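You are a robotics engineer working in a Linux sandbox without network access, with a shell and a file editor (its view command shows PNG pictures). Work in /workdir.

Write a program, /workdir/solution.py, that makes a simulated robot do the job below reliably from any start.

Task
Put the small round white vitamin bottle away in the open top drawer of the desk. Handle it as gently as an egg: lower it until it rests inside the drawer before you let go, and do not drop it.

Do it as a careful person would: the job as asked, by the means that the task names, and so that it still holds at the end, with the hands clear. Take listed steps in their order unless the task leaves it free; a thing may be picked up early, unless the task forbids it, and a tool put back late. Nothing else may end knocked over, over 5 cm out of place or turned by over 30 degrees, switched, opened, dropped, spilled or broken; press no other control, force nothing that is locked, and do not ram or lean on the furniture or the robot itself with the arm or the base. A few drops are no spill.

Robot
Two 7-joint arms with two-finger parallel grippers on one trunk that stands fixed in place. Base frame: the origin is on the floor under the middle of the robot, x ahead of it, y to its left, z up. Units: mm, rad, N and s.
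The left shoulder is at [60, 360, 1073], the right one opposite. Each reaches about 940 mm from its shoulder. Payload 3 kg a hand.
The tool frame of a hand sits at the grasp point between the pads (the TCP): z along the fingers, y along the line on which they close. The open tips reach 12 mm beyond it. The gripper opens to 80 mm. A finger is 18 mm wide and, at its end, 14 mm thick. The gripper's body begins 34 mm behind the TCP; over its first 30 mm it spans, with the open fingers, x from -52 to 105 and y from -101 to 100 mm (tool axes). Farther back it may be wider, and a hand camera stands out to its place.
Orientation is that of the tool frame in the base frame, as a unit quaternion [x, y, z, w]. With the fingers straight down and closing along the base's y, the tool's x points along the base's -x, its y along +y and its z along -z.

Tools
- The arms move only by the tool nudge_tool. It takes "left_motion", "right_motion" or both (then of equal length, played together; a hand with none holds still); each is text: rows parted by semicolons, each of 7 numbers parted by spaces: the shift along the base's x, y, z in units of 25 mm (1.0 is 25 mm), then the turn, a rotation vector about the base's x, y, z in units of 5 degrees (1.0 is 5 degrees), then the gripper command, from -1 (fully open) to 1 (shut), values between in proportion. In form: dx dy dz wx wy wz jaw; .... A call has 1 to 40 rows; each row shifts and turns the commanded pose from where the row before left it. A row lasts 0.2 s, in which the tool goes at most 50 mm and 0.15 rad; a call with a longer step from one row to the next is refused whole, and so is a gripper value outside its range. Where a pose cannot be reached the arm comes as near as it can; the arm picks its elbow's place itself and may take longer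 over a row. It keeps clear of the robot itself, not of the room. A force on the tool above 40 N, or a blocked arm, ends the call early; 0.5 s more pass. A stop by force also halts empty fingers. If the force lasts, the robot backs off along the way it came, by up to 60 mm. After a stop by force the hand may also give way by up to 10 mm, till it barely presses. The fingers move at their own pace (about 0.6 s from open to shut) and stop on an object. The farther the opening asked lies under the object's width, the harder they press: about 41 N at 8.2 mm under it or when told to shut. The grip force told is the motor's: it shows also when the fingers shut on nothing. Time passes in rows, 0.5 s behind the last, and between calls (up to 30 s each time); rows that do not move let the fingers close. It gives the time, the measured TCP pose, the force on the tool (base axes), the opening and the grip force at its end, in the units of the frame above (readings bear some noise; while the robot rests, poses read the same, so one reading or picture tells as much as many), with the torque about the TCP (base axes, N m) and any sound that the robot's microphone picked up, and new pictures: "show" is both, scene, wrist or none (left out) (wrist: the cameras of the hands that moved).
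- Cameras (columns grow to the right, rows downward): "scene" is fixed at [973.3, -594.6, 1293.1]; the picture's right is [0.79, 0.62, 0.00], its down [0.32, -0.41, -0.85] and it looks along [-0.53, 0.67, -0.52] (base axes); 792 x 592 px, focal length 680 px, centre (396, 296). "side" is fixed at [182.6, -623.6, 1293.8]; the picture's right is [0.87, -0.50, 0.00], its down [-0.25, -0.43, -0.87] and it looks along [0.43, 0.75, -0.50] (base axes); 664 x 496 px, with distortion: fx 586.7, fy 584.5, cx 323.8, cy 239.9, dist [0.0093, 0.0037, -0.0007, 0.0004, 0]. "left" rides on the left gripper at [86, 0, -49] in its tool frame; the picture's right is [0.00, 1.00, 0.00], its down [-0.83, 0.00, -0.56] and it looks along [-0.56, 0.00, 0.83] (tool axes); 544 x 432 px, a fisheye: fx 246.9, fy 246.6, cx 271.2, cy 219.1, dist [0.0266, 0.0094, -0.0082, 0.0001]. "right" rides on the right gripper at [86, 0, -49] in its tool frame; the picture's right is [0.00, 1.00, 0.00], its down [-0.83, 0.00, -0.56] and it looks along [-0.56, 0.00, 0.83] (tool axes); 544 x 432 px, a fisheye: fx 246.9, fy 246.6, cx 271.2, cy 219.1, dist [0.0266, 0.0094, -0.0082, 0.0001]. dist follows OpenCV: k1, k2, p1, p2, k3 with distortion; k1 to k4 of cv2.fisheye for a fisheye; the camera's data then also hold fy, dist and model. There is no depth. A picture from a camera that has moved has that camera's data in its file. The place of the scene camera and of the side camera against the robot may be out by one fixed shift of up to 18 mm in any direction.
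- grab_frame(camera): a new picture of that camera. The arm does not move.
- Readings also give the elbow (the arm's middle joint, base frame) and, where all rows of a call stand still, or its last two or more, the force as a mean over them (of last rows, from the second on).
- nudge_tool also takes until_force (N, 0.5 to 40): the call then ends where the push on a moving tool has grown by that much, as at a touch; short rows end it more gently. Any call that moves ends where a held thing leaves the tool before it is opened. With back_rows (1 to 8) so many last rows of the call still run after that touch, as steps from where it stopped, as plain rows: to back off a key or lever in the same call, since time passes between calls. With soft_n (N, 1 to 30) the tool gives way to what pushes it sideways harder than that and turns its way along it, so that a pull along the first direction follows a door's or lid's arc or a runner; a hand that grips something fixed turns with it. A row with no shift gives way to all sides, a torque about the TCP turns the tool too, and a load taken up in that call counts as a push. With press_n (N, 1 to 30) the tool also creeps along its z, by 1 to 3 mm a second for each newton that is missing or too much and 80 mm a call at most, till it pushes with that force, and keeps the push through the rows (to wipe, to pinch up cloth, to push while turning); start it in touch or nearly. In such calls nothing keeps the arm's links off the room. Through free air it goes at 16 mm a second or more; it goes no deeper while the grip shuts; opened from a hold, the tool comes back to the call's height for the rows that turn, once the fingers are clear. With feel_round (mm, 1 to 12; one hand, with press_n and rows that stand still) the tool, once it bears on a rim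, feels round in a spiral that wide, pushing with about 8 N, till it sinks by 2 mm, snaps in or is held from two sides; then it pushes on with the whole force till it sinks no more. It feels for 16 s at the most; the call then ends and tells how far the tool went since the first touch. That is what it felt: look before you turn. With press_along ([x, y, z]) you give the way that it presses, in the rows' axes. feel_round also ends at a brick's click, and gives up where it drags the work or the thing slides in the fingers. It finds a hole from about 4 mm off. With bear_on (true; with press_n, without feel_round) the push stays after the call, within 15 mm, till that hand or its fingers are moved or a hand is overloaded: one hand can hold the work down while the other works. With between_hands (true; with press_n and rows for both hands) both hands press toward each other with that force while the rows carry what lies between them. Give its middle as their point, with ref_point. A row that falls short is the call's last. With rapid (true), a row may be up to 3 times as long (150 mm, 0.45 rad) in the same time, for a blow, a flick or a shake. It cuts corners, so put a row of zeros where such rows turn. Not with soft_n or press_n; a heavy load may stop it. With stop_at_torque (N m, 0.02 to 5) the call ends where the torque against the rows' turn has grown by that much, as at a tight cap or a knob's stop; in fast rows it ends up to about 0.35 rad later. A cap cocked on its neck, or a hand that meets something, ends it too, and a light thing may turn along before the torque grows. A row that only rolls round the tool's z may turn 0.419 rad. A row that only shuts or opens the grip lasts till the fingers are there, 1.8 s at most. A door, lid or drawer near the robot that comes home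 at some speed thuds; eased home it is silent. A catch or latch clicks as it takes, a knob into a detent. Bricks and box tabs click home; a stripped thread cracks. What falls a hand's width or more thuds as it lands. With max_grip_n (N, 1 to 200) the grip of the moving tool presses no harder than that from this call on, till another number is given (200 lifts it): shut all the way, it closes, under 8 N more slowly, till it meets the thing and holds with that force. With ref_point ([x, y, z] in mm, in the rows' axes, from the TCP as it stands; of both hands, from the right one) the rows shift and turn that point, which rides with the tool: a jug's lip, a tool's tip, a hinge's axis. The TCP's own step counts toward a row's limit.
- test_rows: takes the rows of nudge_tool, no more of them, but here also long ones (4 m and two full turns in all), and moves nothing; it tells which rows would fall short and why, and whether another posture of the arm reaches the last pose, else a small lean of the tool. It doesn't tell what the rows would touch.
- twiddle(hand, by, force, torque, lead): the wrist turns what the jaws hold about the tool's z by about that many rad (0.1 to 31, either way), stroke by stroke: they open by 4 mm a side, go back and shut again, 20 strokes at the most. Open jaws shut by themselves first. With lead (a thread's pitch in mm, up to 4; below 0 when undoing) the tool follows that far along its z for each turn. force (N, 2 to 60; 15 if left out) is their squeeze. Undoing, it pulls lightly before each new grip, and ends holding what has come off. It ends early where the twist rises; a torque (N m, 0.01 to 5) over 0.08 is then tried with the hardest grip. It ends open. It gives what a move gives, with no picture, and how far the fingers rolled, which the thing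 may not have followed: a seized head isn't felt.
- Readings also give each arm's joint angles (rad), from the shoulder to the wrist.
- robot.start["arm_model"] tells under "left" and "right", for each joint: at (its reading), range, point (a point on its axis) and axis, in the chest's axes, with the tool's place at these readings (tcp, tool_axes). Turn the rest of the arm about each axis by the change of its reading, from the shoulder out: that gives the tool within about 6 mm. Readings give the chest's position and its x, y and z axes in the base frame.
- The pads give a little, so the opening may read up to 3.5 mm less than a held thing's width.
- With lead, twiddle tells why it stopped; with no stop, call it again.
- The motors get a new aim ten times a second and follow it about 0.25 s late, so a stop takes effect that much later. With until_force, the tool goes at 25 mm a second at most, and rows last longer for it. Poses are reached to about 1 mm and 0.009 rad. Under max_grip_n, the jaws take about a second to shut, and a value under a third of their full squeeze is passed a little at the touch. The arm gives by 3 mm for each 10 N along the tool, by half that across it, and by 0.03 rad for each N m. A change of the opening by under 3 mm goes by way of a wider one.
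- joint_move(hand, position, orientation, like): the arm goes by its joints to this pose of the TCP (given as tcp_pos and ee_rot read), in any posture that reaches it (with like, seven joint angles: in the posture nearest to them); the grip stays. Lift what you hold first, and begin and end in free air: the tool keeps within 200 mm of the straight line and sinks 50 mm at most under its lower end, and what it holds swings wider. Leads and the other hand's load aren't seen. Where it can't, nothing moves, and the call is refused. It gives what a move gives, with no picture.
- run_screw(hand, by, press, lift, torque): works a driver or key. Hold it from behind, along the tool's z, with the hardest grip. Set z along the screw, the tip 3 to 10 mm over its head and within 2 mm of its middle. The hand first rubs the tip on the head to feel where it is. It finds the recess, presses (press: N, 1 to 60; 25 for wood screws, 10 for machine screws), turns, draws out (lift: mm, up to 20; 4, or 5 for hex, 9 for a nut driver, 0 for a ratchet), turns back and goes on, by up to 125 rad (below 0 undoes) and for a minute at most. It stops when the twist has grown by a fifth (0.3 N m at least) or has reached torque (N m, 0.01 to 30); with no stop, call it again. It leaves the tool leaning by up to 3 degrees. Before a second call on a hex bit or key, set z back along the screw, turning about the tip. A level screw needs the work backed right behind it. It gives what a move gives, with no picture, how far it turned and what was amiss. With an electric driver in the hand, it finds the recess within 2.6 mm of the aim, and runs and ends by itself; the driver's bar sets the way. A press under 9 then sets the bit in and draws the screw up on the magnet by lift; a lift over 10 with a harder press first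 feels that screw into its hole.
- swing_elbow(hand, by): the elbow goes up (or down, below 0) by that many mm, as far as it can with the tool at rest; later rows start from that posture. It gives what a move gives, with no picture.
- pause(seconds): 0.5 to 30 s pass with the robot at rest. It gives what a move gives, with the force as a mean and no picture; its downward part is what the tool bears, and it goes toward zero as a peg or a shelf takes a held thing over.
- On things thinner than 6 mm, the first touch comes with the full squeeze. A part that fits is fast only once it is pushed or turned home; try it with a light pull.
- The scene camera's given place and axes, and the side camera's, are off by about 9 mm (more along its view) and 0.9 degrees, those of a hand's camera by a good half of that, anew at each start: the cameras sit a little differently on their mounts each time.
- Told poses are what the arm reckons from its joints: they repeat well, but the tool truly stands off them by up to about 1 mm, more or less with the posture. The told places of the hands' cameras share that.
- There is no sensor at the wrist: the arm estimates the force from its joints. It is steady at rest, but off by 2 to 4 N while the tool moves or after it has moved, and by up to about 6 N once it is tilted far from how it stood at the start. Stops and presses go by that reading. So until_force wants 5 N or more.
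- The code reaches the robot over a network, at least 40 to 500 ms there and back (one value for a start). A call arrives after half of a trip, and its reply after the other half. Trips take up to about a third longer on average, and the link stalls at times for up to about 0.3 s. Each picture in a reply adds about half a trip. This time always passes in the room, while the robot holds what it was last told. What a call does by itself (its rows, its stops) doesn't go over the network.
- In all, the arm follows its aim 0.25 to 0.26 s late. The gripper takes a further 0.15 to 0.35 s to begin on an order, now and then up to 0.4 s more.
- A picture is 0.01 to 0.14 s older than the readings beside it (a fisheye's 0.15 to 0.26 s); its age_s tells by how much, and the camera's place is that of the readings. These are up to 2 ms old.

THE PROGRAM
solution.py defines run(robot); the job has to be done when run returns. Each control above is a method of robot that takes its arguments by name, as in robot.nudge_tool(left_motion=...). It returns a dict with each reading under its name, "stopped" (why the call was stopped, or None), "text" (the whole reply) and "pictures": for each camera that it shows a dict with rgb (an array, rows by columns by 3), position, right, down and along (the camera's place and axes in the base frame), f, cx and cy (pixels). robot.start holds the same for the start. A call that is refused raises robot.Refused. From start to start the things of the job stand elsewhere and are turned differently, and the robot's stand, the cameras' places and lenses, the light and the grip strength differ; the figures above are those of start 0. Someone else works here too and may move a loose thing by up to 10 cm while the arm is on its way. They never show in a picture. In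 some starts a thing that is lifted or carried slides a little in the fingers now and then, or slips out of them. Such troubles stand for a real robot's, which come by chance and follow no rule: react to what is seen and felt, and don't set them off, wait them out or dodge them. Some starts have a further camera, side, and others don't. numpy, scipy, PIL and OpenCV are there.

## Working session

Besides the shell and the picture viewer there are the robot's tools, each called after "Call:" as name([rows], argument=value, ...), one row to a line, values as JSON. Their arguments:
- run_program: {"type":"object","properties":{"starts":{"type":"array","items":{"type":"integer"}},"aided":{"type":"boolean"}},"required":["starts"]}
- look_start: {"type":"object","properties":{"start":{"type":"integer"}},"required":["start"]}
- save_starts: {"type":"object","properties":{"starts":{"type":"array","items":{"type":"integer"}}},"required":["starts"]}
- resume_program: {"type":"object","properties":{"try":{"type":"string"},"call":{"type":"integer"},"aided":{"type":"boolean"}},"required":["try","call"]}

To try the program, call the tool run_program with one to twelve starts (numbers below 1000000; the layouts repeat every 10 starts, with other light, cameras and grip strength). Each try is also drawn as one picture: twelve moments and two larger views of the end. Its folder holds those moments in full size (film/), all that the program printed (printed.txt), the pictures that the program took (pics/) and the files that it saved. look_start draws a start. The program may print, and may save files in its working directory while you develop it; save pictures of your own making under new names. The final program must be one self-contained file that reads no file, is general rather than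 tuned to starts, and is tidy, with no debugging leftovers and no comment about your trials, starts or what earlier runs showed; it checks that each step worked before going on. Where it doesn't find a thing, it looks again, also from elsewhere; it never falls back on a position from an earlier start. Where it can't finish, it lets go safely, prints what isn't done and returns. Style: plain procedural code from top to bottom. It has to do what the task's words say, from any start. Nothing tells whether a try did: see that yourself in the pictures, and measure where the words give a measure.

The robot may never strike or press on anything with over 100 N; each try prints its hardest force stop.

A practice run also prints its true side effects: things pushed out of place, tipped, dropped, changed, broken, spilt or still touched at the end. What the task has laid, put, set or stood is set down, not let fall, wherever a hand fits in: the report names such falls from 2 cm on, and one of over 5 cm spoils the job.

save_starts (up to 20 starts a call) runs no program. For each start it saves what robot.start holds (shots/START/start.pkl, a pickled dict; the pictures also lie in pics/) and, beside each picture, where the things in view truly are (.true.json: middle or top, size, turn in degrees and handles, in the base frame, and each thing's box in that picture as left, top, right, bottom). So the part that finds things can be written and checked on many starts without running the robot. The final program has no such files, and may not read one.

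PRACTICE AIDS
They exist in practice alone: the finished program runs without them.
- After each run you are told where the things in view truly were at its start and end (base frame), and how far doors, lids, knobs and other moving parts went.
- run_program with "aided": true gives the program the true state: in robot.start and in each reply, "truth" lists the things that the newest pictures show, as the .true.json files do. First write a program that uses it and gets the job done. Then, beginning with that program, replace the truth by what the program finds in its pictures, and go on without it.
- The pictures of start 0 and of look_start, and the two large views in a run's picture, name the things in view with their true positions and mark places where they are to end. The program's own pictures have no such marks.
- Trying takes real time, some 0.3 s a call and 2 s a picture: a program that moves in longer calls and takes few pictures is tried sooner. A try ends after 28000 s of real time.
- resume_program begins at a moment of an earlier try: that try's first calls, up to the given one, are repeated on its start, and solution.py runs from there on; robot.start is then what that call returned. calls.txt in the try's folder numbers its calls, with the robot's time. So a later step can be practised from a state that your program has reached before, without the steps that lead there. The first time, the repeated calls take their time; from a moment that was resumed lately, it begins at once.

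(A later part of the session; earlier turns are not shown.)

View /workdir/v/a.png

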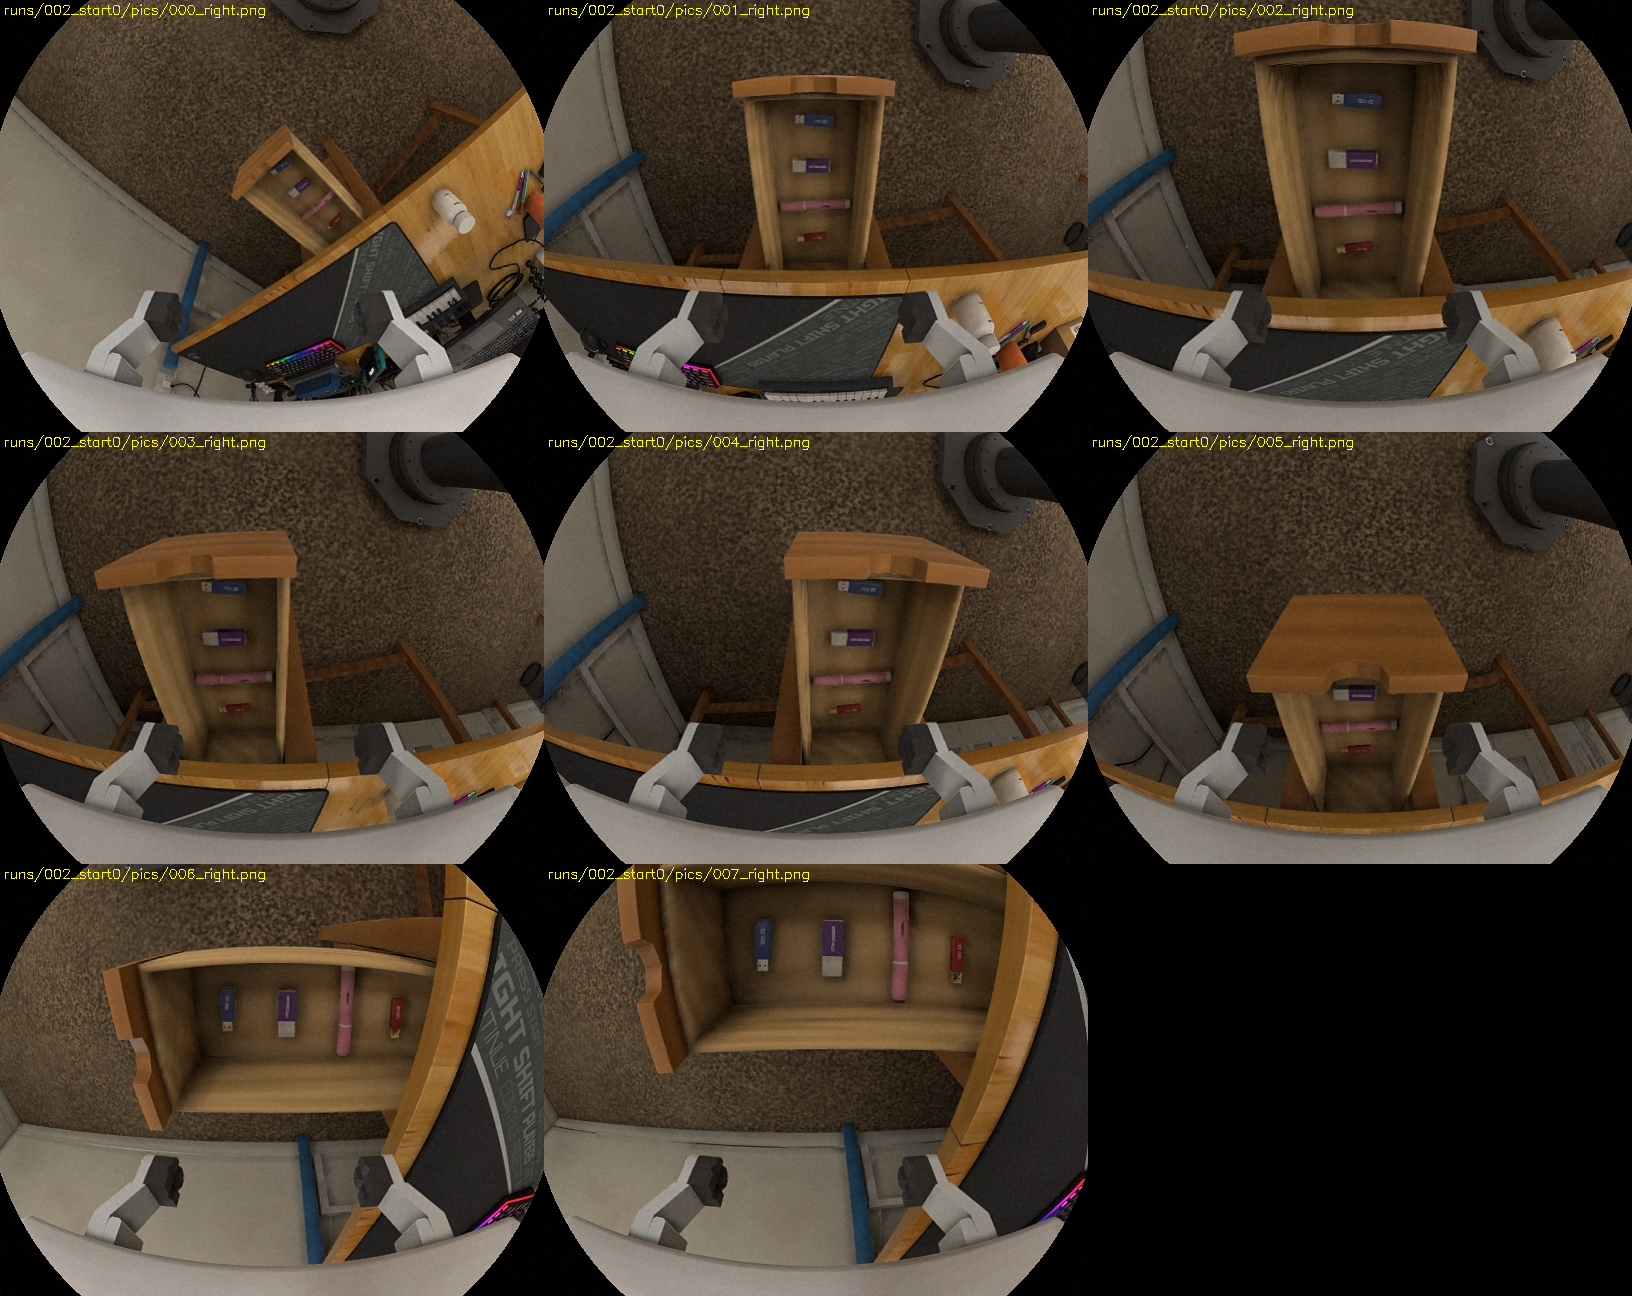

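```bash
cd /workdir; cat > lib.py <<'E'
import numpy as np, cv2, json, pickle, glob
np.set_printoptions(precision=2,suppress=True,linewidth=200)
def load(path):
    p=json.load(open(path+'.json'))
    p={k:(np.array(v) if isinstance(v,list) else v) for k,v in p.items()}
    p['rgb']=cv2.imread(path+'.png')[:,:,::-1].copy()
    return p
def axes(p): return np.array([p['right'],p['down'],p['along']],float)
def project(p,P):
    P=np.asarray(P,float)
    c=(P-p['position'])@axes(p).T
    x,y,z=c[...,0],c[...,1],c[...,2]
    fy=p.get('fy',p['f'])
    if p.get('model')=='fisheye':
        r=np.hypot(x,y)+1e-9; t=np.arctan2(r,z); k=p['dist']; t2=t*t
        td=t*(1+t2*(k[0]+t2*(k[1]+t2*(k[2]+t2*k[3]))))
        td=np.where(t<1.45,td,1e3)
        a,b=x/r*td,y/r*td
    else:
        z=np.where(z>1,z,1e-6)
        a,b=x/z,y/z
        if p.get('dist') is not None:
            k1,k2,p1,p2,k3=p['dist']; r2=np.minimum(a*a+b*b,4); g=1+r2*(k1+r2*(k2+r2*k3))
            a,b=a*g+2*p1*a*b+p2*(r2+2*a*a), b*g+p1*(r2+2*b*b)+2*p2*a*b
    return np.stack([a*p['f']+p['cx'],b*fy+p['cy']],-1)
def ray(p,uv):
    uv=np.asarray(uv,float)
    a=(uv[...,0]-p['cx'])/p['f']; b=(uv[...,1]-p['cy'])/p.get('fy',p['f'])
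    if p.get('model')=='fisheye':
        td=np.hypot(a,b)+1e-9; t=td.copy(); k=p['dist']
        for _ in range(8):
            t2=t*t; t=td/(1+t2*(k[0]+t2*(k[1]+t2*(k[2]+t2*k[3]))))
        c=np.stack([a/td*np.sin(t),b/td*np.sin(t),np.cos(t)],-1)
    else:
        c=np.stack([a,b,np.ones_like(a)],-1); c/=np.linalg.norm(c,axis=-1,keepdims=True)
    return c@axes(p)
def tri(obs):
    A=np.zeros((3,3));b=np.zeros(3);L=[]
    for p,uv in obs:
        d=ray(p,uv); M=np.eye(3)-np.outer(d,d); A+=M; b+=M@p['position']; L.append((M,p['position']))
    X=np.linalg.solve(A,b)
    return X,[round(float(np.linalg.norm(M@(X-o))),1) for M,o in L]
def ortho(p,o,u,v,ur,vr,res=1.0):
    a=np.arange(ur[0],ur[1],res);b=np.arange(vr[0],vr[1],res)
    P=np.asarray(o,float)+a[None,:,None]*np.asarray(u)+b[:,None,None]*np.asarray(v)
    uv=project(p,P).astype(np.float32)
    return cv2.remap(p['rgb'],uv[...,0],uv[...,1],cv2.INTER_CUBIC)
E
cat > t1.py <<'E'
from lib import *
def crop(n,box,sc,cam='right',run='runs/002_start0'):
    im=cv2.imread(f'{run}/pics/{n:03d}_{cam}.png')[box[1]:box[3],box[0]:box[2]]
    im=cv2.resize(im,None,fx=sc,fy=sc,interpolation=cv2.INTER_CUBIC)
    im=np.clip(im*1.4,0,255).astype(np.uint8)
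    for x in range(box[0],box[2],20):
        cv2.line(im,(int((x-box[0]+.5)*sc),0),(int((x-box[0]+.5)*sc),8),(0,255,255)); cv2.putText(im,str(x),(int((x-box[0])*sc)-10,20),0,.35,(0,255,255))
    for y in range(box[1],box[3],20):
        cv2.line(im,(0,int((y-box[1]+.5)*sc)),(8,int((y-box[1]+.5)*sc)),(0,255,255)); cv2.putText(im,str(y),(10,int((y-box[1])*sc)+5),0,.35,(0,255,255))
    return im
cv2.imwrite('v/a.png',np.vstack([np.hstack([crop(2,(120,0,420,340),2.6),crop(3,(80,60,380,400),2.6)]),np.hstack([crop(4,(200,60,500,400),2.6),crop(7,(60,0,360,340),2.6)])]))
E
python3 t1.py; python3 - <<'E'
import pickle
L=pickle.load(open('/workdir/runs/002_start0/log.pkl','rb'))
print(L[1].keys())
for t in L[1]['truth']: print(t)
E
```

```text
dict_keys(['stopped', 'text', 'time_s', 'left_tcp_pos', 'left_ee_rot', 'left_force', 'left_mean force', 'left_wrist_torque', 'left_grip_width', 'left_finger_force', 'left_joint angles', 'left_elbow', 'right_tcp_pos', 'right_ee_rot', 'right_force', 'right_mean force', 'right_wrist_torque', 'right_grip_width', 'right_finger_force', 'right_joint angles', 'right_elbow', "right joints allow a turn about the tool's z of", 'chest position', 'chest axes', 'truth', 'pictures'])
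{'name': 'vitamin bottle', 'centre': [620.0, 141.0, 788.0], 'size': [50.0, 50.0, 96.0], 'yaw': -164.0, 'tilt': 0, 'foot_top_z': [740.0, 836.0]}
{'name': 'top desk drawer', 'top': [711.0, -117.0, 567.0], 'size': [132.0, 300.0], 'yaw': -45.0}
{'name': 'top desk drawer', 'centre': [691.0, -138.0, 609.0], 'handles': [[587.0, -242.0, 680.0]], 'moves': 'slides', 'axis': [-0.71, -0.71, 0.0], 'now': 280.0, 'shut_open': [0.0, 290.0]}
{'name': 'eraser', 'centre': [687.0, -150.0, 573.0], 'size': [62.0, 22.0, 12.0], 'yaw': -46.0, 'tilt': 0, 'foot_top_z': [567.0, 579.0]}
{'name': 'usb stick', 'centre': [630.0, -199.0, 571.0], 'size': [58.0, 18.0, 9.0], 'yaw': -50.0, 'tilt': 0, 'foot_top_z': [567.0, 576.0]}
{'name': 'highlighter', 'centre': [736.0, -93.0, 576.0], 'size': [122.0, 17.0, 17.0], 'yaw': -42.0, 'tilt': 0, 'foot_top_z': [567.0, 584.0]}
{'name': 'lid', 'centre': [620.0, 141.0, 830.0], 'size': [40.0, 40.0, 18.0], 'yaw': -164.0, 'tilt': 0, 'foot_top_z': [821.0, 839.0]}
{'name': 'usb stick', 'centre': [793.0, -44.0, 571.0], 'size': [58.0, 18.0, 9.0], 'yaw': -38.0, 'tilt': 0, 'foot_top_z': [567.0, 576.0]}
{'name': 'drinking straw', 'centre': [594.0, 508.0, 844.0], 'size': [8.0, 8.0, 215.0], 'yaw': -47.0, 'tilt': 21, 'foot_top_z': [742.0, 947.0]}
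{'name': 'ballpoint pen', 'centre': [600.0, 410.0, 746.0], 'size': [148.0, 11.0, 13.0], 'yaw': 14.0, 'tilt': 9, 'foot_top_z': [739.0, 754.0]}
{'name': 'plastic cup', 'centre': [612.0, 503.0, 820.0], 'size': [93.0, 91.0, 159.0], 'yaw': -45.0, 'tilt': 0, 'foot_top_z': [740.0, 899.0]}
{'name': 'felt marker', 'centre': [584.0, 434.0, 746.0], 'size': [11.0, 13.0, 126.0], 'yaw': -66.0, 'tilt': 90, 'foot_top_z': [737.0, 755.0]}
{'name': 'spare keycap', 'centre': [649.0, 403.0, 745.0], 'size': [21.0, 21.0, 11.0], 'yaw': -10.0, 'tilt': 0, 'foot_top_z': [740.0, 751.0]}
{'name': 'marker cap', 'centre': [633.0, 456.0, 747.0], 'size': [13.0, 13.0, 38.0], 'yaw': -66.0, 'tilt': 90, 'foot_top_z': [738.0, 756.0]}
{'name': 'short pen', 'centre': [540.0, 476.0, 743.0], 'size': [98.0, 8.0, 7.0], 'yaw': 73.0, 'tilt': 0, 'foot_top_z': [740.0, 747.0]}
{'name': 'earbud case lid', 'centre': [508.0, 499.0, 751.0], 'handles': [[505.0, 485.0, 751.0]], 'moves': 'turns', 'axis': [-0.97, 0.26, 0.0], 'pivot': [512.0, 513.0, 749.0], 'now': -0.0, 'shut_open': [0.0, 105.0]}
```

View /workdir/v/a.png

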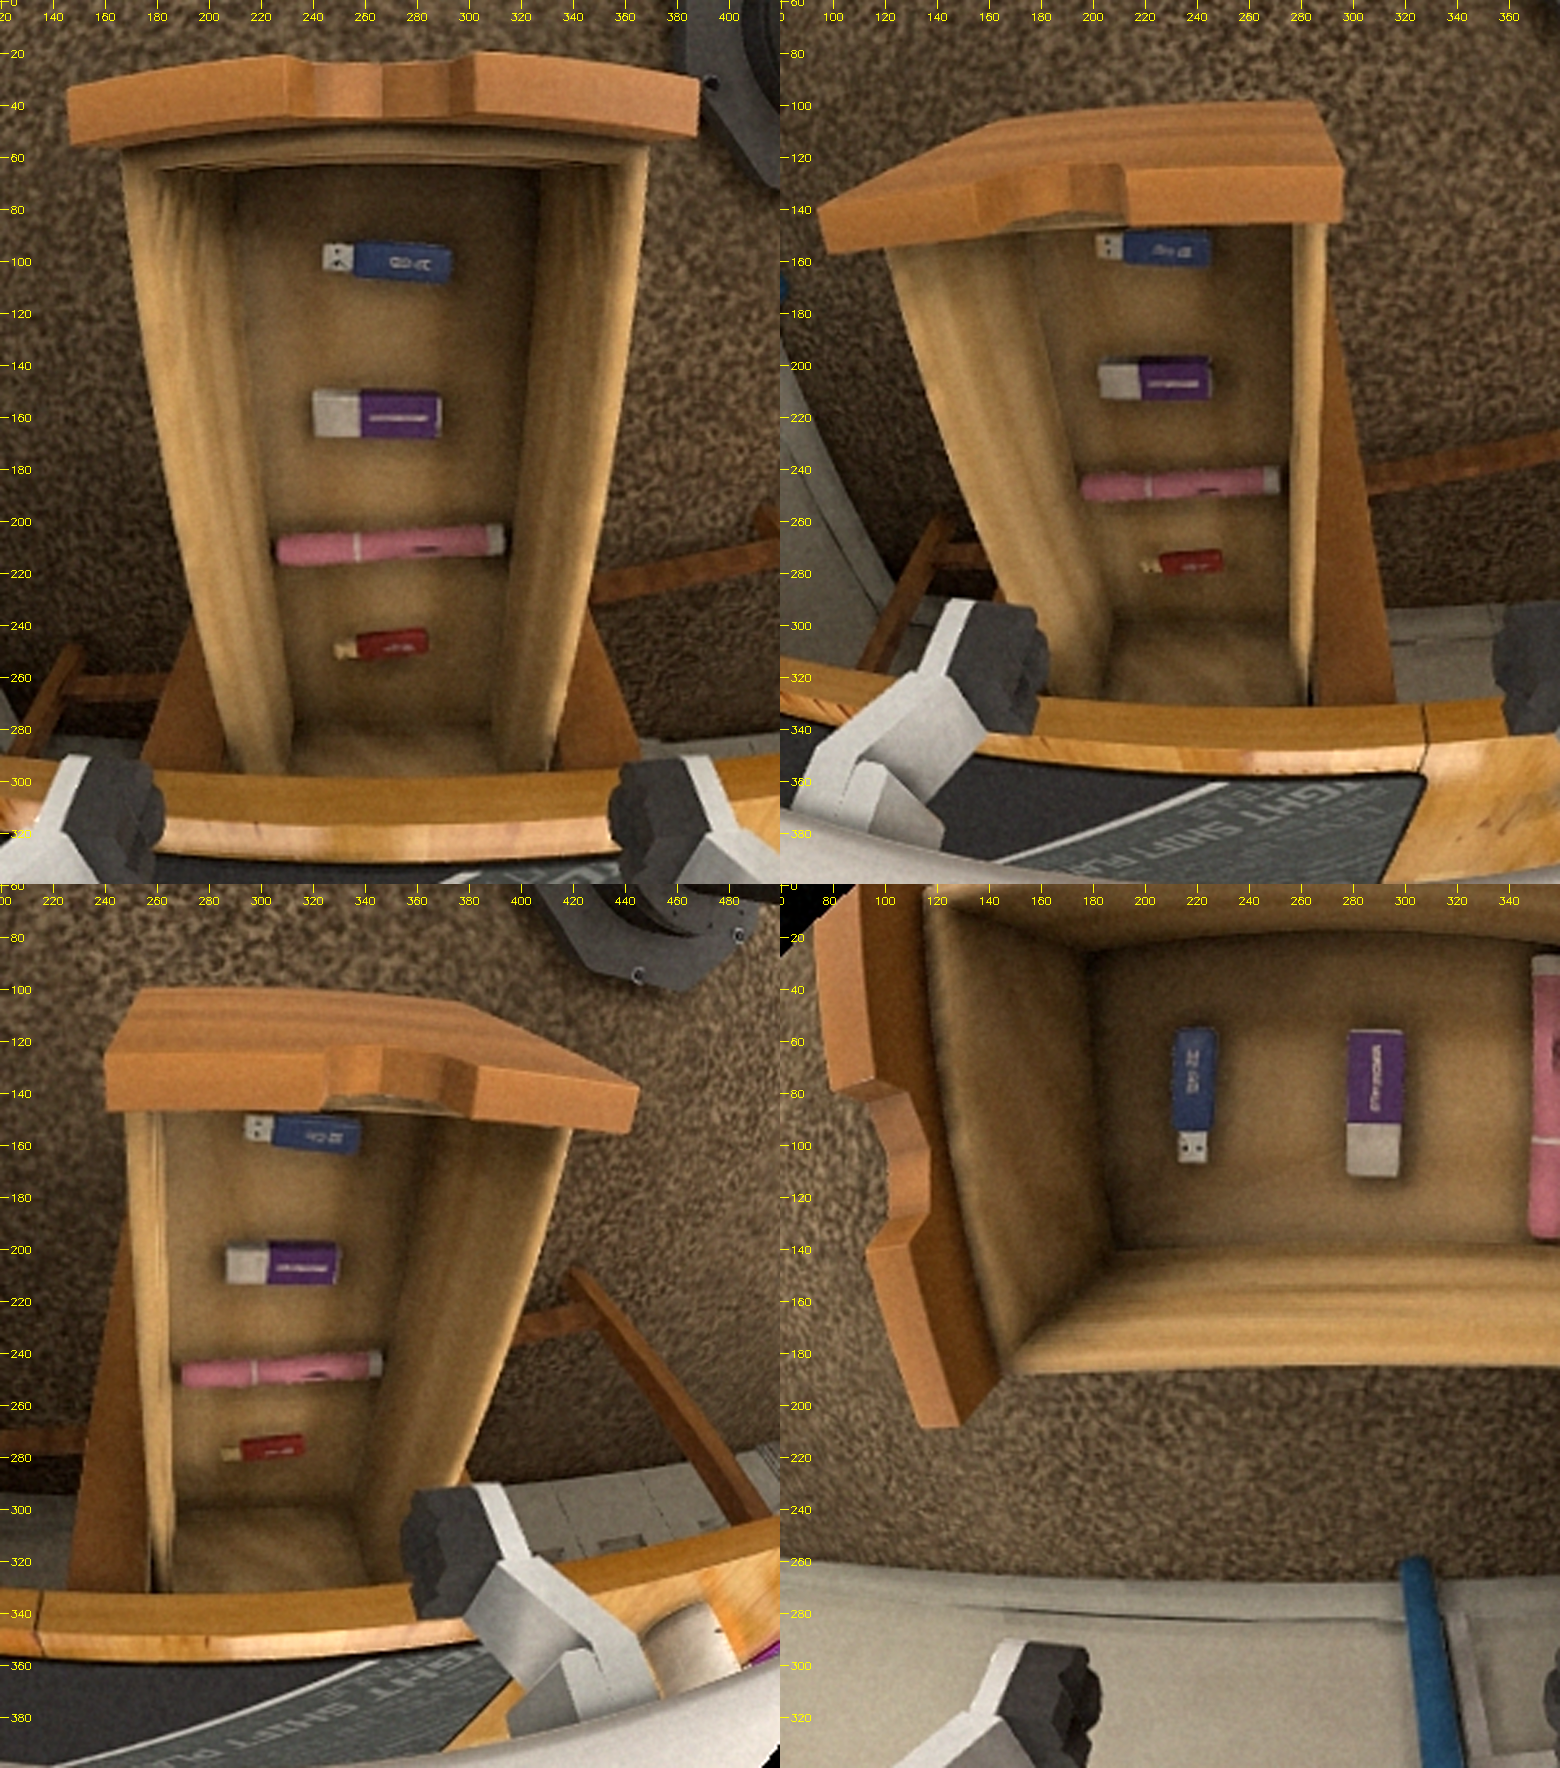

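```bash
cd /workdir; cat > t2.py <<'E'
from lib import *
from scipy.spatial.transform import Rotation as Rot
from scipy.optimize import least_squares
import time
run='runs/002_start0'
L=pickle.load(open(run+'/log.pkl','rb'))
pics=[s['pictures']['right'] for s in L]
t0=time.time()
sift=cv2.SIFT_create(contrastThreshold=0.01)
F=[]
for p in pics:
    g=cv2.cvtColor(p['rgb'],cv2.COLOR_RGB2GRAY); m=np.zeros_like(g); m[:280]=255
    k,d=sift.detectAndCompute(g,m); F.append((np.array([q.pt for q in k]),d)); print(len(k))
M=[]
for i in range(len(pics)):
  for j in range(i):
    mm=[a for a,b in cv2.BFMatcher().knnMatch(F[i][1],F[j][1],k=2) if a.distance<.8*b.distance]
    a=ray(pics[i],F[i][0][[m.queryIdx for m in mm]])@axes(pics[i]).T; b=ray(pics[j],F[j][0][[m.trainIdx for m in mm]])@axes(pics[j]).T
    M.append((i,j,a,b))
def fix(p,x):
    A=axes(p); q=dict(p); q['position']=p['position']+x[:3]@A
    B=Rot.from_rotvec(x[3:6]/250).as_matrix()@A; q['right'],q['down'],q['along']=B
    return q
def res(x):
    Q=[fix(p,x) for p in pics]; r=[]
    for i,j,a,b in M:
        A=a@axes(Q[i]);B=b@axes(Q[j]);t=Q[i]['position']-Q[j]['position']; t/=np.linalg.norm(t)
        n1=np.cross(t,A);n2=np.cross(t,B)
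        r.append(247*np.sum(n1*B,1)/np.sqrt(np.sum(n1**2,1)+np.sum(n2**2,1)))
    return np.concatenate(r+[x/8])
x=np.zeros(6)
for s in [3,1,.5]:
    o=least_squares(res,x,loss='cauchy',f_scale=s);x=o.x; r=res(x); print(x,len(r),np.median(abs(r)),(abs(r)<1).sum())
print(np.sqrt(np.diag(np.linalg.inv(o.jac.T@o.jac)))*.4, time.time()-t0)
print([(i,j,len(a)) for i,j,a,b in M])
Q=[None]+[fix(p,x) for p in pics]
pickle.dump(Q,open('Q0.pkl','wb'))
D=np.array([711,-117,0.]);U=np.array([[1,1,0],[-1,1,0],[0,0,2**.5]])/2**.5
def T(name,**k):
    X,e=tri([(Q[int(n[1:])],uv) for n,uv in k.items()]); print(name,U@(X-D),e)
T('panel outer L',p2=(145.5,33),p3=(93.5,140),p4=(240,124))
T('panel inner L',p2=(147,55.5),p3=(98,157),p4=(240.5,146.5),p7=(128,208.5))
T('panel outer R',p2=(389,29.5),p3=(296,123.5),p4=(445.5,137.5))
T('panel inner R',p2=(387.5,52),p3=(295,144.5),p4=(442,154.5))
T('eraser L front top',p2=(240,149.5),p3=(202,199.5),p4=(286.5,197),p7=(278,112))
T('eraser R back top',p2=(289,168),p3=(245,213),p4=(329,213.5),p7=(299,55.5))
T('desk seam top',p3=(328,342),p1=(363,280))
T('notch L outer',p2=(230,21),p3=(155,129),p4=(326,124),p7=(93,139))
E
python3 t2.py
```

```text
2770
2252
3163
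2999
3287
2272
1562
[ 2.28 -6.29  6.86 -1.16  0.81 -0.94] 8987 0.19891475203908462 7974
[ 1.15 -5.59  5.65 -1.06  0.56 -0.98] 8987 0.19318579658938706 7977
[  0.01 -58.22  83.82  -1.15   0.22  -1.04] 8987 0.1880578749871416 7969
[ 0.35  9.3  13.63  0.08  0.09  0.09] 1.6474072933197021
[(1, 0, 539), (2, 0, 797), (2, 1, 520), (3, 0, 758), (3, 1, 474), (3, 2, 810), (4, 0, 725), (4, 1, 470), (4, 2, 959), (4, 3, 860), (5, 0, 166), (5, 1, 69), (5, 2, 303), (5, 3, 191), (5, 4, 247), (6, 0, 185), (6, 1, 183), (6, 2, 155), (6, 3, 228), (6, 4, 164), (6, 5, 178)]
panel outer L [-180.71  -80.53  600.81] [0.3, 0.6, 0.8]
panel inner L [-165.88  -79.65  602.92] [1.4, 0.7, 0.9, 1.3]
panel outer R [-181.27   76.4   600.84] [0.2, 0.3, 0.1]
panel inner R [-166.26   76.58  600.81] [0.6, 0.4, 0.8]
eraser L front top [-50.36 -38.47 468.24] [0.3, 1.9, 1.5, 0.3]
eraser R back top [-28.63  23.11 474.44] [1.2, 0.4, 0.5, 1.0]
desk seam top [ 75.38 132.09 617.11] [0.3, 0.3]
notch L outer [-181.38  -23.32  600.69] [1.7, 0.6, 0.7, 0.6]
```

```bash
cd /workdir; sed -i 's|return np.concatenate(r+\[x/8\])|return np.concatenate(r+[x/8,[(x[:3]@axes(pics[0]))[2]*5]*50])|' t2.py; cat >> t2.py <<'E'
T('usb tip',p2=(244,98.5),p3=(201,154),p4=(294,153),p7=(218,106))
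T('desk seam top',p3=(328,341.5),p1=(363,281))
def onz(n,uv,z):
    p=Q[n];d=ray(p,uv);X=p['position']+d*(z-p['position'][2])/d[2];return U@(X-D)
for z in [660,670,680,690]:
    print(z,'outer wall L',onz(2,(178,140),z),onz(3,(140,215),z),onz(4,(250,200),z),onz(7,(260,184),z),' R',onz(2,(358,140),z),onz(3,(288,200),z),onz(4,(402,210),z))
    print('   inner L',onz(4,(263,200),z),'inner R',onz(3,(276,200),z))
print('desk edge',onz(2,(270,316),740),onz(3,(270,348),740),onz(4,(270,346),740),'under',[onz(2,(270,297),z) for z in (710,715,720)])
print('floor front',onz(7,(183,80),567),onz(2,(270,66),567),'floor side',onz(7,(260,139),567),onz(7,(260,19),567),'back',onz(2,(270,278),567))
print('inner front wall top',[(onz(2,(270,56),z),onz(2,(270,63),z),onz(7,(120,80),z)) for z in (670,680)])
u=U[0];v=U[1]
ims=[ortho(Q[n],[711,-117,572],u,v,(-200,160),(-100,100),.5) for n in (1,2,3,4,6,7)]
M=np.vstack([np.hstack(ims[:2]),np.hstack(ims[2:4]),np.hstack(ims[4:])])
cv2.imwrite('v/a.png',np.clip(M[:,:,::-1]*1.4,0,255).astype(np.uint8))
E
python3 t2.py
```

```text
2770
2252
3163
2999
3287
2272
1562
[ 2.27 -1.1  -0.75 -1.16  0.82 -0.94] 9037 0.1982950972204746 8024
[ 1.14 -1.18 -0.81 -1.06  0.56 -0.98] 9037 0.19107100039181824 8025
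[ 0.15 -0.83 -0.57 -1.11  0.33 -1.01] 9037 0.18770203796046098 8020
[0.32 0.28 0.19 0.08 0.09 0.09] 1.5822691917419434
[(1, 0, 539), (2, 0, 797), (2, 1, 520), (3, 0, 758), (3, 1, 474), (3, 2, 810), (4, 0, 725), (4, 1, 470), (4, 2, 959), (4, 3, 860), (5, 0, 166), (5, 1, 69), (5, 2, 303), (5, 3, 191), (5, 4, 247), (6, 0, 185), (6, 1, 183), (6, 2, 155), (6, 3, 228), (6, 4, 164), (6, 5, 178)]
panel outer L [-180.87  -80.5   702.91] [0.3, 0.6, 0.7]
panel inner L [-166.07  -79.55  705.14] [1.4, 0.7, 1.0, 1.4]
panel outer R [-181.4    76.43  702.84] [0.2, 0.3, 0.1]
panel inner R [-166.39   76.61  702.82] [0.5, 0.4, 0.8]
eraser L front top [-50.67 -38.44 570.65] [0.2, 1.9, 1.5, 0.3]
eraser R back top [-28.96  23.07 576.84] [1.3, 0.4, 0.6, 1.1]
desk seam top [ 75.12 132.17 719.31] [0.3, 0.3]
notch L outer [-181.55  -23.25  702.88] [1.7, 0.6, 0.7, 0.7]
usb tip [-115.97  -30.35  571.09] [1.3, 0.4, 0.6, 1.3]
desk seam top [ 80.78 134.08 715.98] [0.8, 0.8]
660 outer wall L [-91.31 -82.7  660.  ] [-81.13 -84.83 660.  ] [-98.56 -80.24 660.  ] [-68.64 -84.47 660.  ]  R [-90.35  77.68 660.  ] [-97.45  76.08 660.  ] [-87.49  81.79 660.  ]
   inner L [-98.47 -67.65 660.  ] inner R [-97.46  64.42 660.  ]
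670 outer wall L [-93.96 -78.72 670.  ] [-87.6  -77.89 670.  ] [-104.24  -79.25  670.  ] [-68.16 -79.62 670.  ]  R [-93.05  73.97 670.  ] [-103.14   75.3   670.  ] [-93.71  74.97 670.  ]
   inner L [-104.16  -67.27  670.  ] inner R [-103.15   64.2   670.  ]
680 outer wall L [-96.61 -74.73 680.  ] [-94.08 -70.95 680.  ] [-109.92  -78.26  680.  ] [-67.67 -74.78 680.  ]  R [-95.74  70.26 680.  ] [-108.83   74.52  680.  ] [-99.92  68.15 680.  ]
   inner L [-109.84  -66.89  680.  ] inner R [-108.84   63.97  680.  ]
690 outer wall L [-99.26 -70.75 690.  ] [-100.55  -64.01  690.  ] [-115.6   -77.27  690.  ] [-67.18 -69.93 690.  ]  R [-98.44  66.56 690.  ] [-114.52   73.73  690.  ] [-106.13   61.32  690.  ]
   inner L [-115.52  -66.51  690.  ] inner R [-114.53   63.75  690.  ]
desk edge [ 47.38  -1.1  740.  ] [ 44.83  57.87 740.  ] [ 37.13 -61.59 740.  ] under [array([ 57.07,  -1.21, 710.  ]), array([ 50.64,  -1.16, 715.  ]), array([ 44.22,  -1.11, 720.  ])]
floor front [-155.55    3.59  567.  ] [-152.53   -0.55  567.  ] floor side [-71.59 -70.89 567.  ] [-69.08  64.9  567.  ] back [185.01  -2.29 567.  ]
inner front wall top [(array([-158.29,   -0.21,  670.  ]), array([-152.84,   -0.23,  670.  ]), array([-171.56,   13.21,  670.  ])), (array([-157.7 ,   -0.18,  680.  ]), array([-152.53,   -0.2 ,  680.  ]), array([-165.28,   12.85,  680.  ]))]
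```

View /workdir/v/a.png

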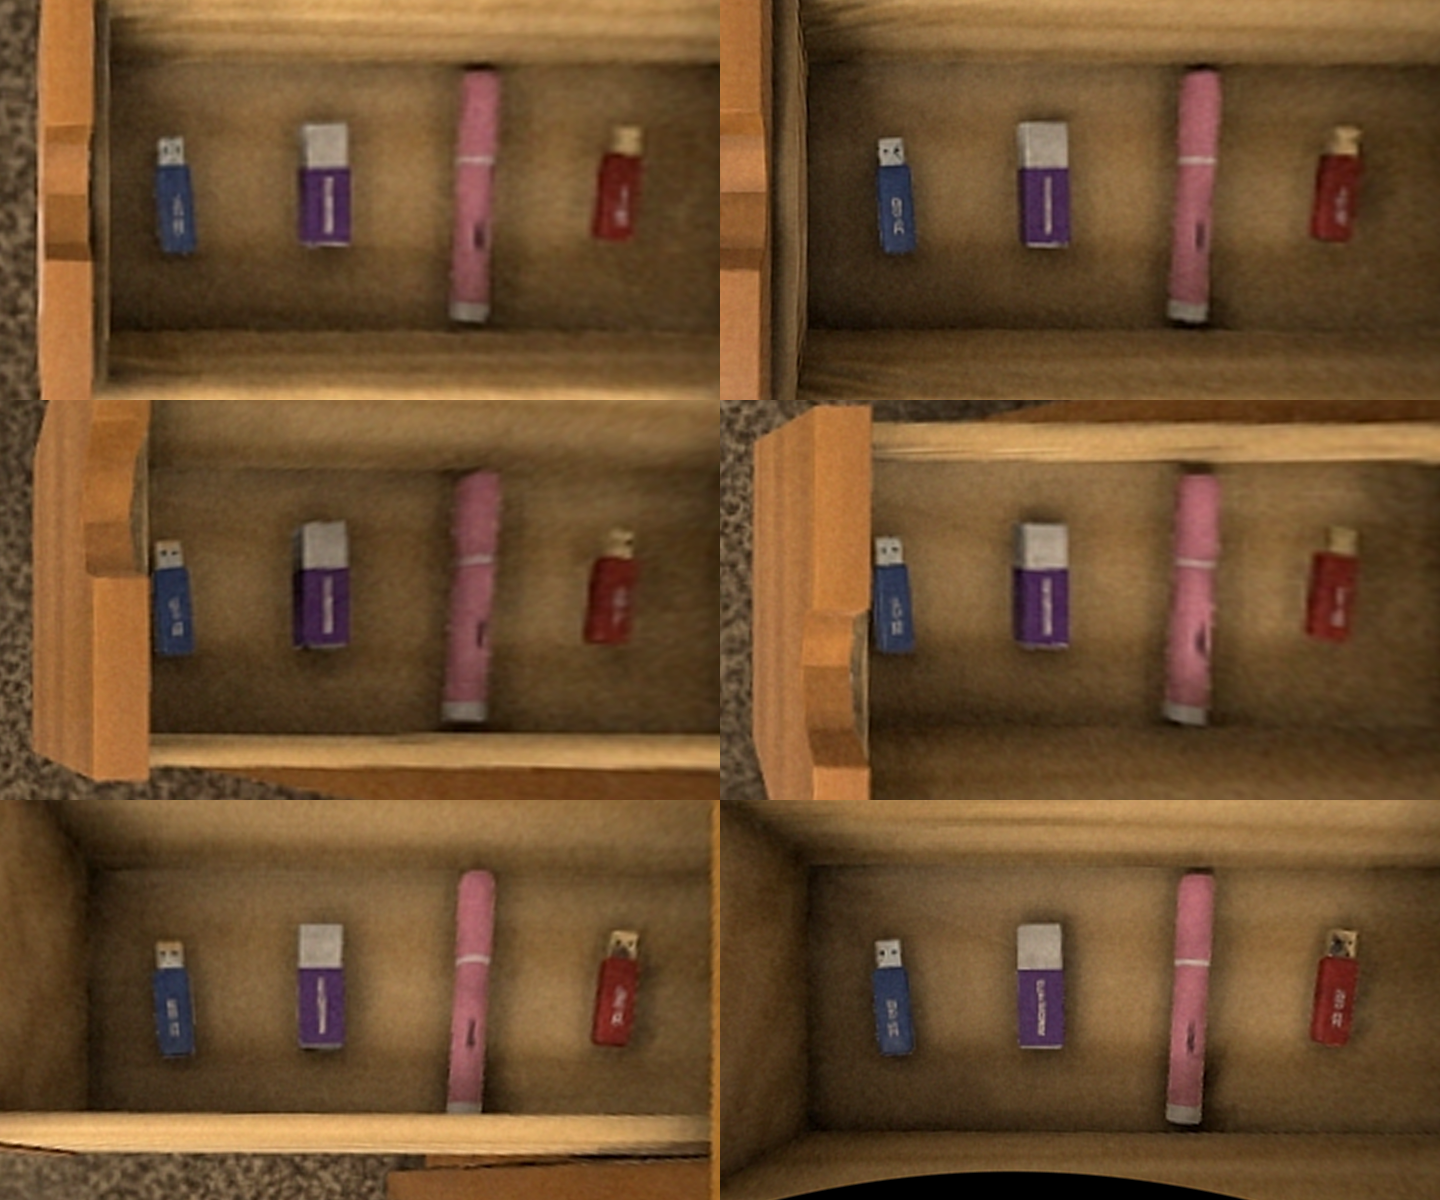

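```bash
cd /workdir; cat > t3.py <<'E'
from lib import *
Q=pickle.load(open('Q0.pkl','rb'))
U=np.array([[1,1,0],[-1,1,0],[0,0,2**.5]])/2**.5
u=U[0];v=U[1]
rows=[]
for z,ur in ((738,(-50,150)),(704,(-220,-20)),(670,(-220,-20))):
    ims=[ortho(Q[n],[711,-117,z],u,v,ur,(-110,160),.5).copy() for n in (1,3,4,6)]
    for im in ims:
        for a in range(ur[0],ur[1],20):
            x=(a-ur[0])*2; cv2.line(im,(x,0),(x,540),(0,255,255),1) if a%40==ur[0]%40 else None; cv2.putText(im,str(a),(x,12),0,.35,(255,255,255))
        for b in range(-100,160,20):
            y=(b+110)*2; cv2.line(im,(0,y),(10,y),(0,255,255),1); cv2.putText(im,str(b),(12,y+4),0,.35,(255,255,255))
    rows.append(np.hstack(ims))
cv2.imwrite('v/a.png',np.clip(np.vstack(rows)[:,:,::-1]*1.3,0,255).astype(np.uint8))
E
python3 t3.py
```

```text
(no output)
```

View /workdir/v/a.png

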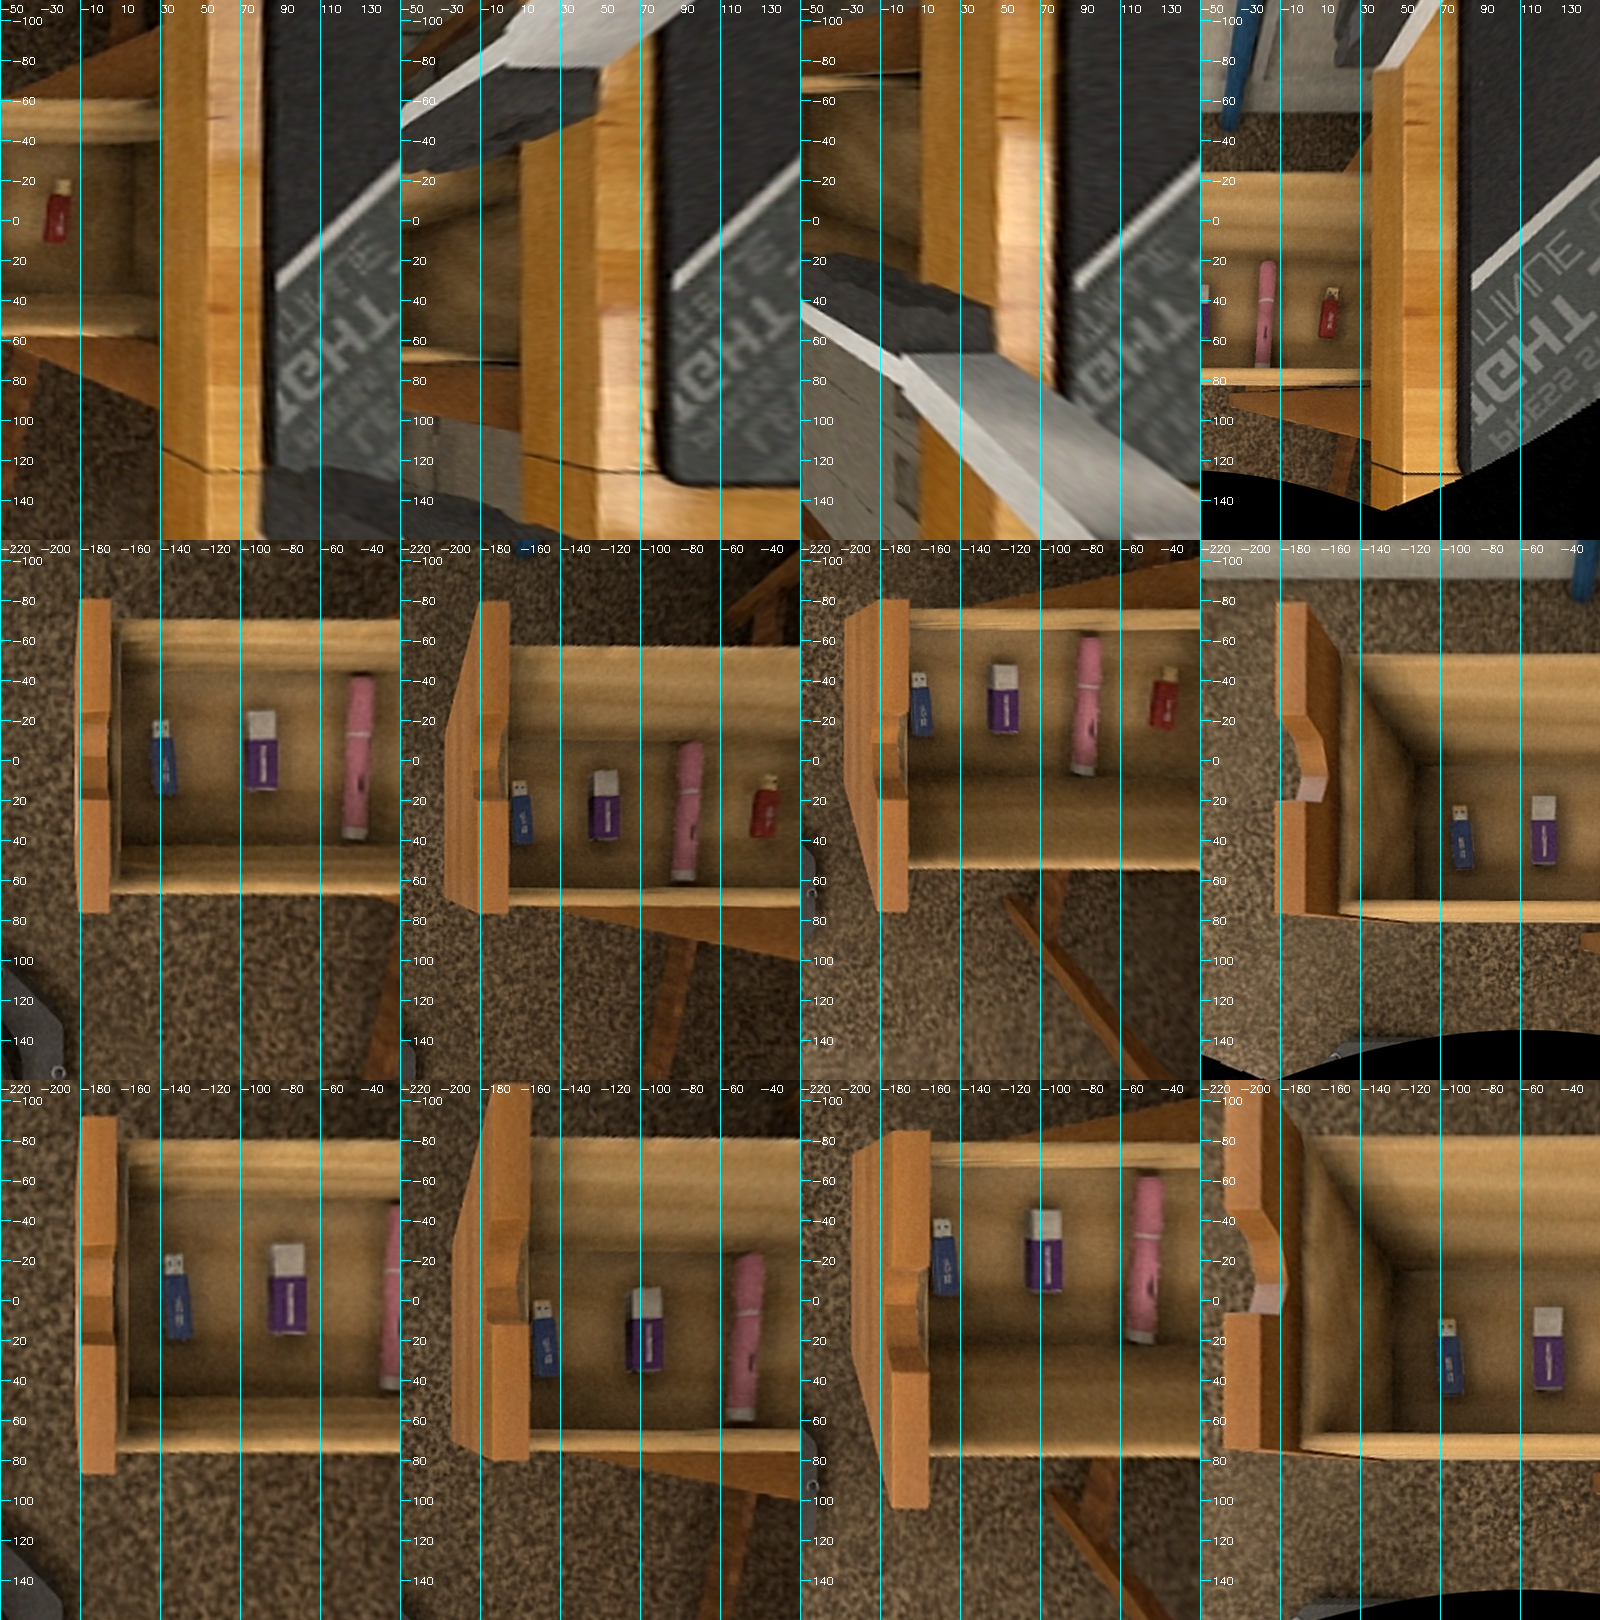

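```bash
cd /workdir; cat > aided1.py <<'E'
import numpy as np, pickle
from scipy.spatial.transform import Rotation as Rot
np.set_printoptions(precision=1, suppress=True)
SH = {'left': np.array([60, 360, 1073.]), 'right': np.array([60, -360, 1073.])}
UP = np.array([0, 0, 1.])

def att(yaw, lean=0):
    return Rot.from_euler('ZY', [yaw, -lean], degrees=True) * Rot.from_quat([0, 1, 0, 0])

def stretch(hand, p, yaw, lean):
    z = att(yaw, lean).apply([0, 0, 1])
    f = p - 207 * z - SH[hand]
    a = f @ z
    return np.hypot(a, np.linalg.norm(f - a * z) - 88)

def azim(hand, p):
    return np.degrees(np.arctan2(p[1] - SH[hand][1], p[0] - SH[hand][0]))

def run(robot):
    S = {'st': robot.start, 'left': [0, 0], 'right': [0, 0], 'jaw': {'left': -1, 'right': -1}}
    log = [('start', robot.start)]
    T = {}
    def note(tag, hand=None):
        st = S['st']; log.append((tag, st))
        for t in st.get('truth') or []:
            T[t['name'] + ('_top' if 'top' in t else '')] = t
        b = T['vitamin bottle']
        if hand:
            print(len(log) - 1, tag, hand, st['time_s'], st['stopped'], st[hand + '_tcp_pos'], 'F', st.get(hand + '_mean force'), 'w', st[hand + '_grip_width'], st[hand + '_finger_force'], 'q7', st[hand + '_joint angles'][6], '| B', b['centre'], b['tilt'], T['lid']['centre'], [l for l in st['text'].split('\n') if ':' not in l or 'sound' in l])
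    def go(tag, hand, p, yaw=None, lean=None, jaw=None, step=35, turn=7, still=2, **kw):
        st = S['st']
        y0, l0 = S[hand]
        yaw = y0 if yaw is None else yaw; lean = l0 if lean is None else lean
        if jaw is not None: S['jaw'][hand] = jaw
        p0 = np.array(st[hand + '_tcp_pos']); R = Rot.from_quat(st[hand + '_ee_rot'])
        d = np.array(p) - p0
        n = int(max(1, np.ceil(np.linalg.norm(d) / step), np.ceil(np.hypot(yaw - y0, lean - l0) / turn)))
        rows = []
        for i in range(1, n + 1):
            R1 = att(y0 + (yaw - y0) * i / n, l0 + (lean - l0) * i / n)
            rows.append([*(d / n / 25), *(np.degrees((R1 * R.inv()).as_rotvec()) / 5), S['jaw'][hand]]); R = R1
        rows += [[0] * 6 + [S['jaw'][hand]]] * still
        S[hand] = [yaw, lean]
        while rows:
            part, rows = rows[:40], rows[40:]
            k = dict(kw)
            if rows: k.pop('show', None)
            S['st'] = robot.nudge_tool(**{hand + '_motion': ';'.join(' '.join('%.4f' % v for v in r) for r in part)}, **k)
            if S['st']['stopped']: break
        note(tag, hand)
    def tcp(h): return np.array(S['st'][h + '_tcp_pos'])
    def lid():
        b = T['vitamin bottle']['centre']; return np.array([b[0], b[1], 831.])
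    def park(h):
        go('up', h, [*tcp(h)[:2], max(tcp(h)[2], 1000)])
        go('park', h, [400, SH[h][1] * 1.2, 1100], 0, 0)
    note('start')
    if 'top desk drawer_top' not in T:
        go('seek', 'right', [600, -200, 1000], show='both')
    if 'top desk drawer_top' not in T:
        go('seek', 'right', [600, -120, 950], show='both')
    dr = T['top desk drawer_top']; D = np.array(dr['top']); a = dr['yaw'] + 90
    u = np.array([np.cos(np.radians(a)), np.sin(np.radians(a)), 0]); v = np.cross(UP, u)
    G = D - 79 * u - 8 * v + 91 * UP
    other = {'left': 'right', 'right': 'left'}
    def pick(h, lean):
        p = lid(); yaw = azim(h, p)
        q = p - 60 * np.array([np.cos(np.radians(yaw)), np.sin(np.radians(yaw)), 0]) * (1 + lean / 15)
        go('look', h, q + [0, 0, 170], yaw + 45, 0, show='wrist')
        go('look', h, q + [0, 0, 130], yaw - 45, 0, show='wrist')
        go('look', h, p + [0, 0, 110] - 30 * np.array([np.cos(np.radians(yaw)), np.sin(np.radians(yaw)), 0]), yaw, max(lean, 20), show='wrist')
        for _ in range(3):
            p = lid()
            go('hover', h, p + [0, 0, 45], yaw, lean, show='wrist')
            if np.linalg.norm(p - lid()) < 2: break
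        go('down', h, p, step=8, show='wrist')
        go('close', h, p, jaw=1, still=8, max_grip_n=15, show='both')
        go('lift', h, p + [0, 0, 25], step=5, show='wrist')
    def setdown(h, p):
        go('low', h, p + [0, 0, 14], step=10, show='wrist')
        go('touch', h, p + [0, 0, -5], step=.8, until_force=5, show='both')
        go('open', h, tcp(h), jaw=-.5, still=6, show='wrist')
        go('rise', h, tcp(h) + [0, 0, 60], step=10, show='both')
    B = lid()
    direct = [h for h in SH if stretch(h, B, 0, 0) < 708 and stretch(h, G, 0, 0) < 700]
    print('stretch', {h: (stretch(h, B, 0, 0), stretch(h, G, 0, 0)) for h in SH})
    placer = direct[0] if direct else min(SH, key=lambda h: stretch(h, G, 0, 0))
    if not direct:
        f = min(SH, key=lambda h: stretch(h, B, 0, 0))
        park(other[f])
        lean = next(l for l in range(0, 50, 5) if stretch(f, B + [0, 0, 45], azim(f, B), l) < 700)
        pick(f, lean)
        St = D + 115 * u + 195 * v; St[2] = 831
        if stretch(placer, St, 0, 0) > 705:
            St = D + 120 * u + 60 * v; St[2] = 834
        print('stage', St, stretch(placer, St, 0, 0), lean)
        go('carry', f, St + [0, 0, 25], step=15, show='wrist')
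        setdown(f, St)
        if f != placer: park(f)
    else:
        park(other[placer])
    h = placer
    go('up', h, [*tcp(h)[:2], max(tcp(h)[2], 1000)])
    az = azim(h, G)
    yp = min(a + 180, az + 195) if h == 'right' else a - 180
    go('survey', h, G + 40 * u + [0, 0, 240], a, 15, show='wrist')
    go('survey', h, G + 30 * u - 20 * v + [0, 0, 180], (a + yp) / 2, 0, show='wrist')
    go('survey', h, G - 70 * u + [0, 0, 140], yp, 0, show='wrist')
    go('up', h, [*tcp(h)[:2], 980], az, 0)
    pick(h, 0)
    E = G + 190 * u; E[2] = 856
    if stretch(h, E, 0, 0) > 705: E = G + 100 * u + 80 * v; E[2] = 856
    go('carry', h, E, yp, step=15, turn=5, show='wrist')
    go('carry', h, [*G[:2], 856], yp, step=15, show='wrist')
    go('lower', h, [*G[:2], 720], yp, step=12, show='both')
    setdown(h, G)
    go('up', h, [*G[:2], 900], show='both')
    pickle.dump(log, open('log.pkl', 'wb'))
E
cp aided1.py solution.py
```

```text
(no output)
```

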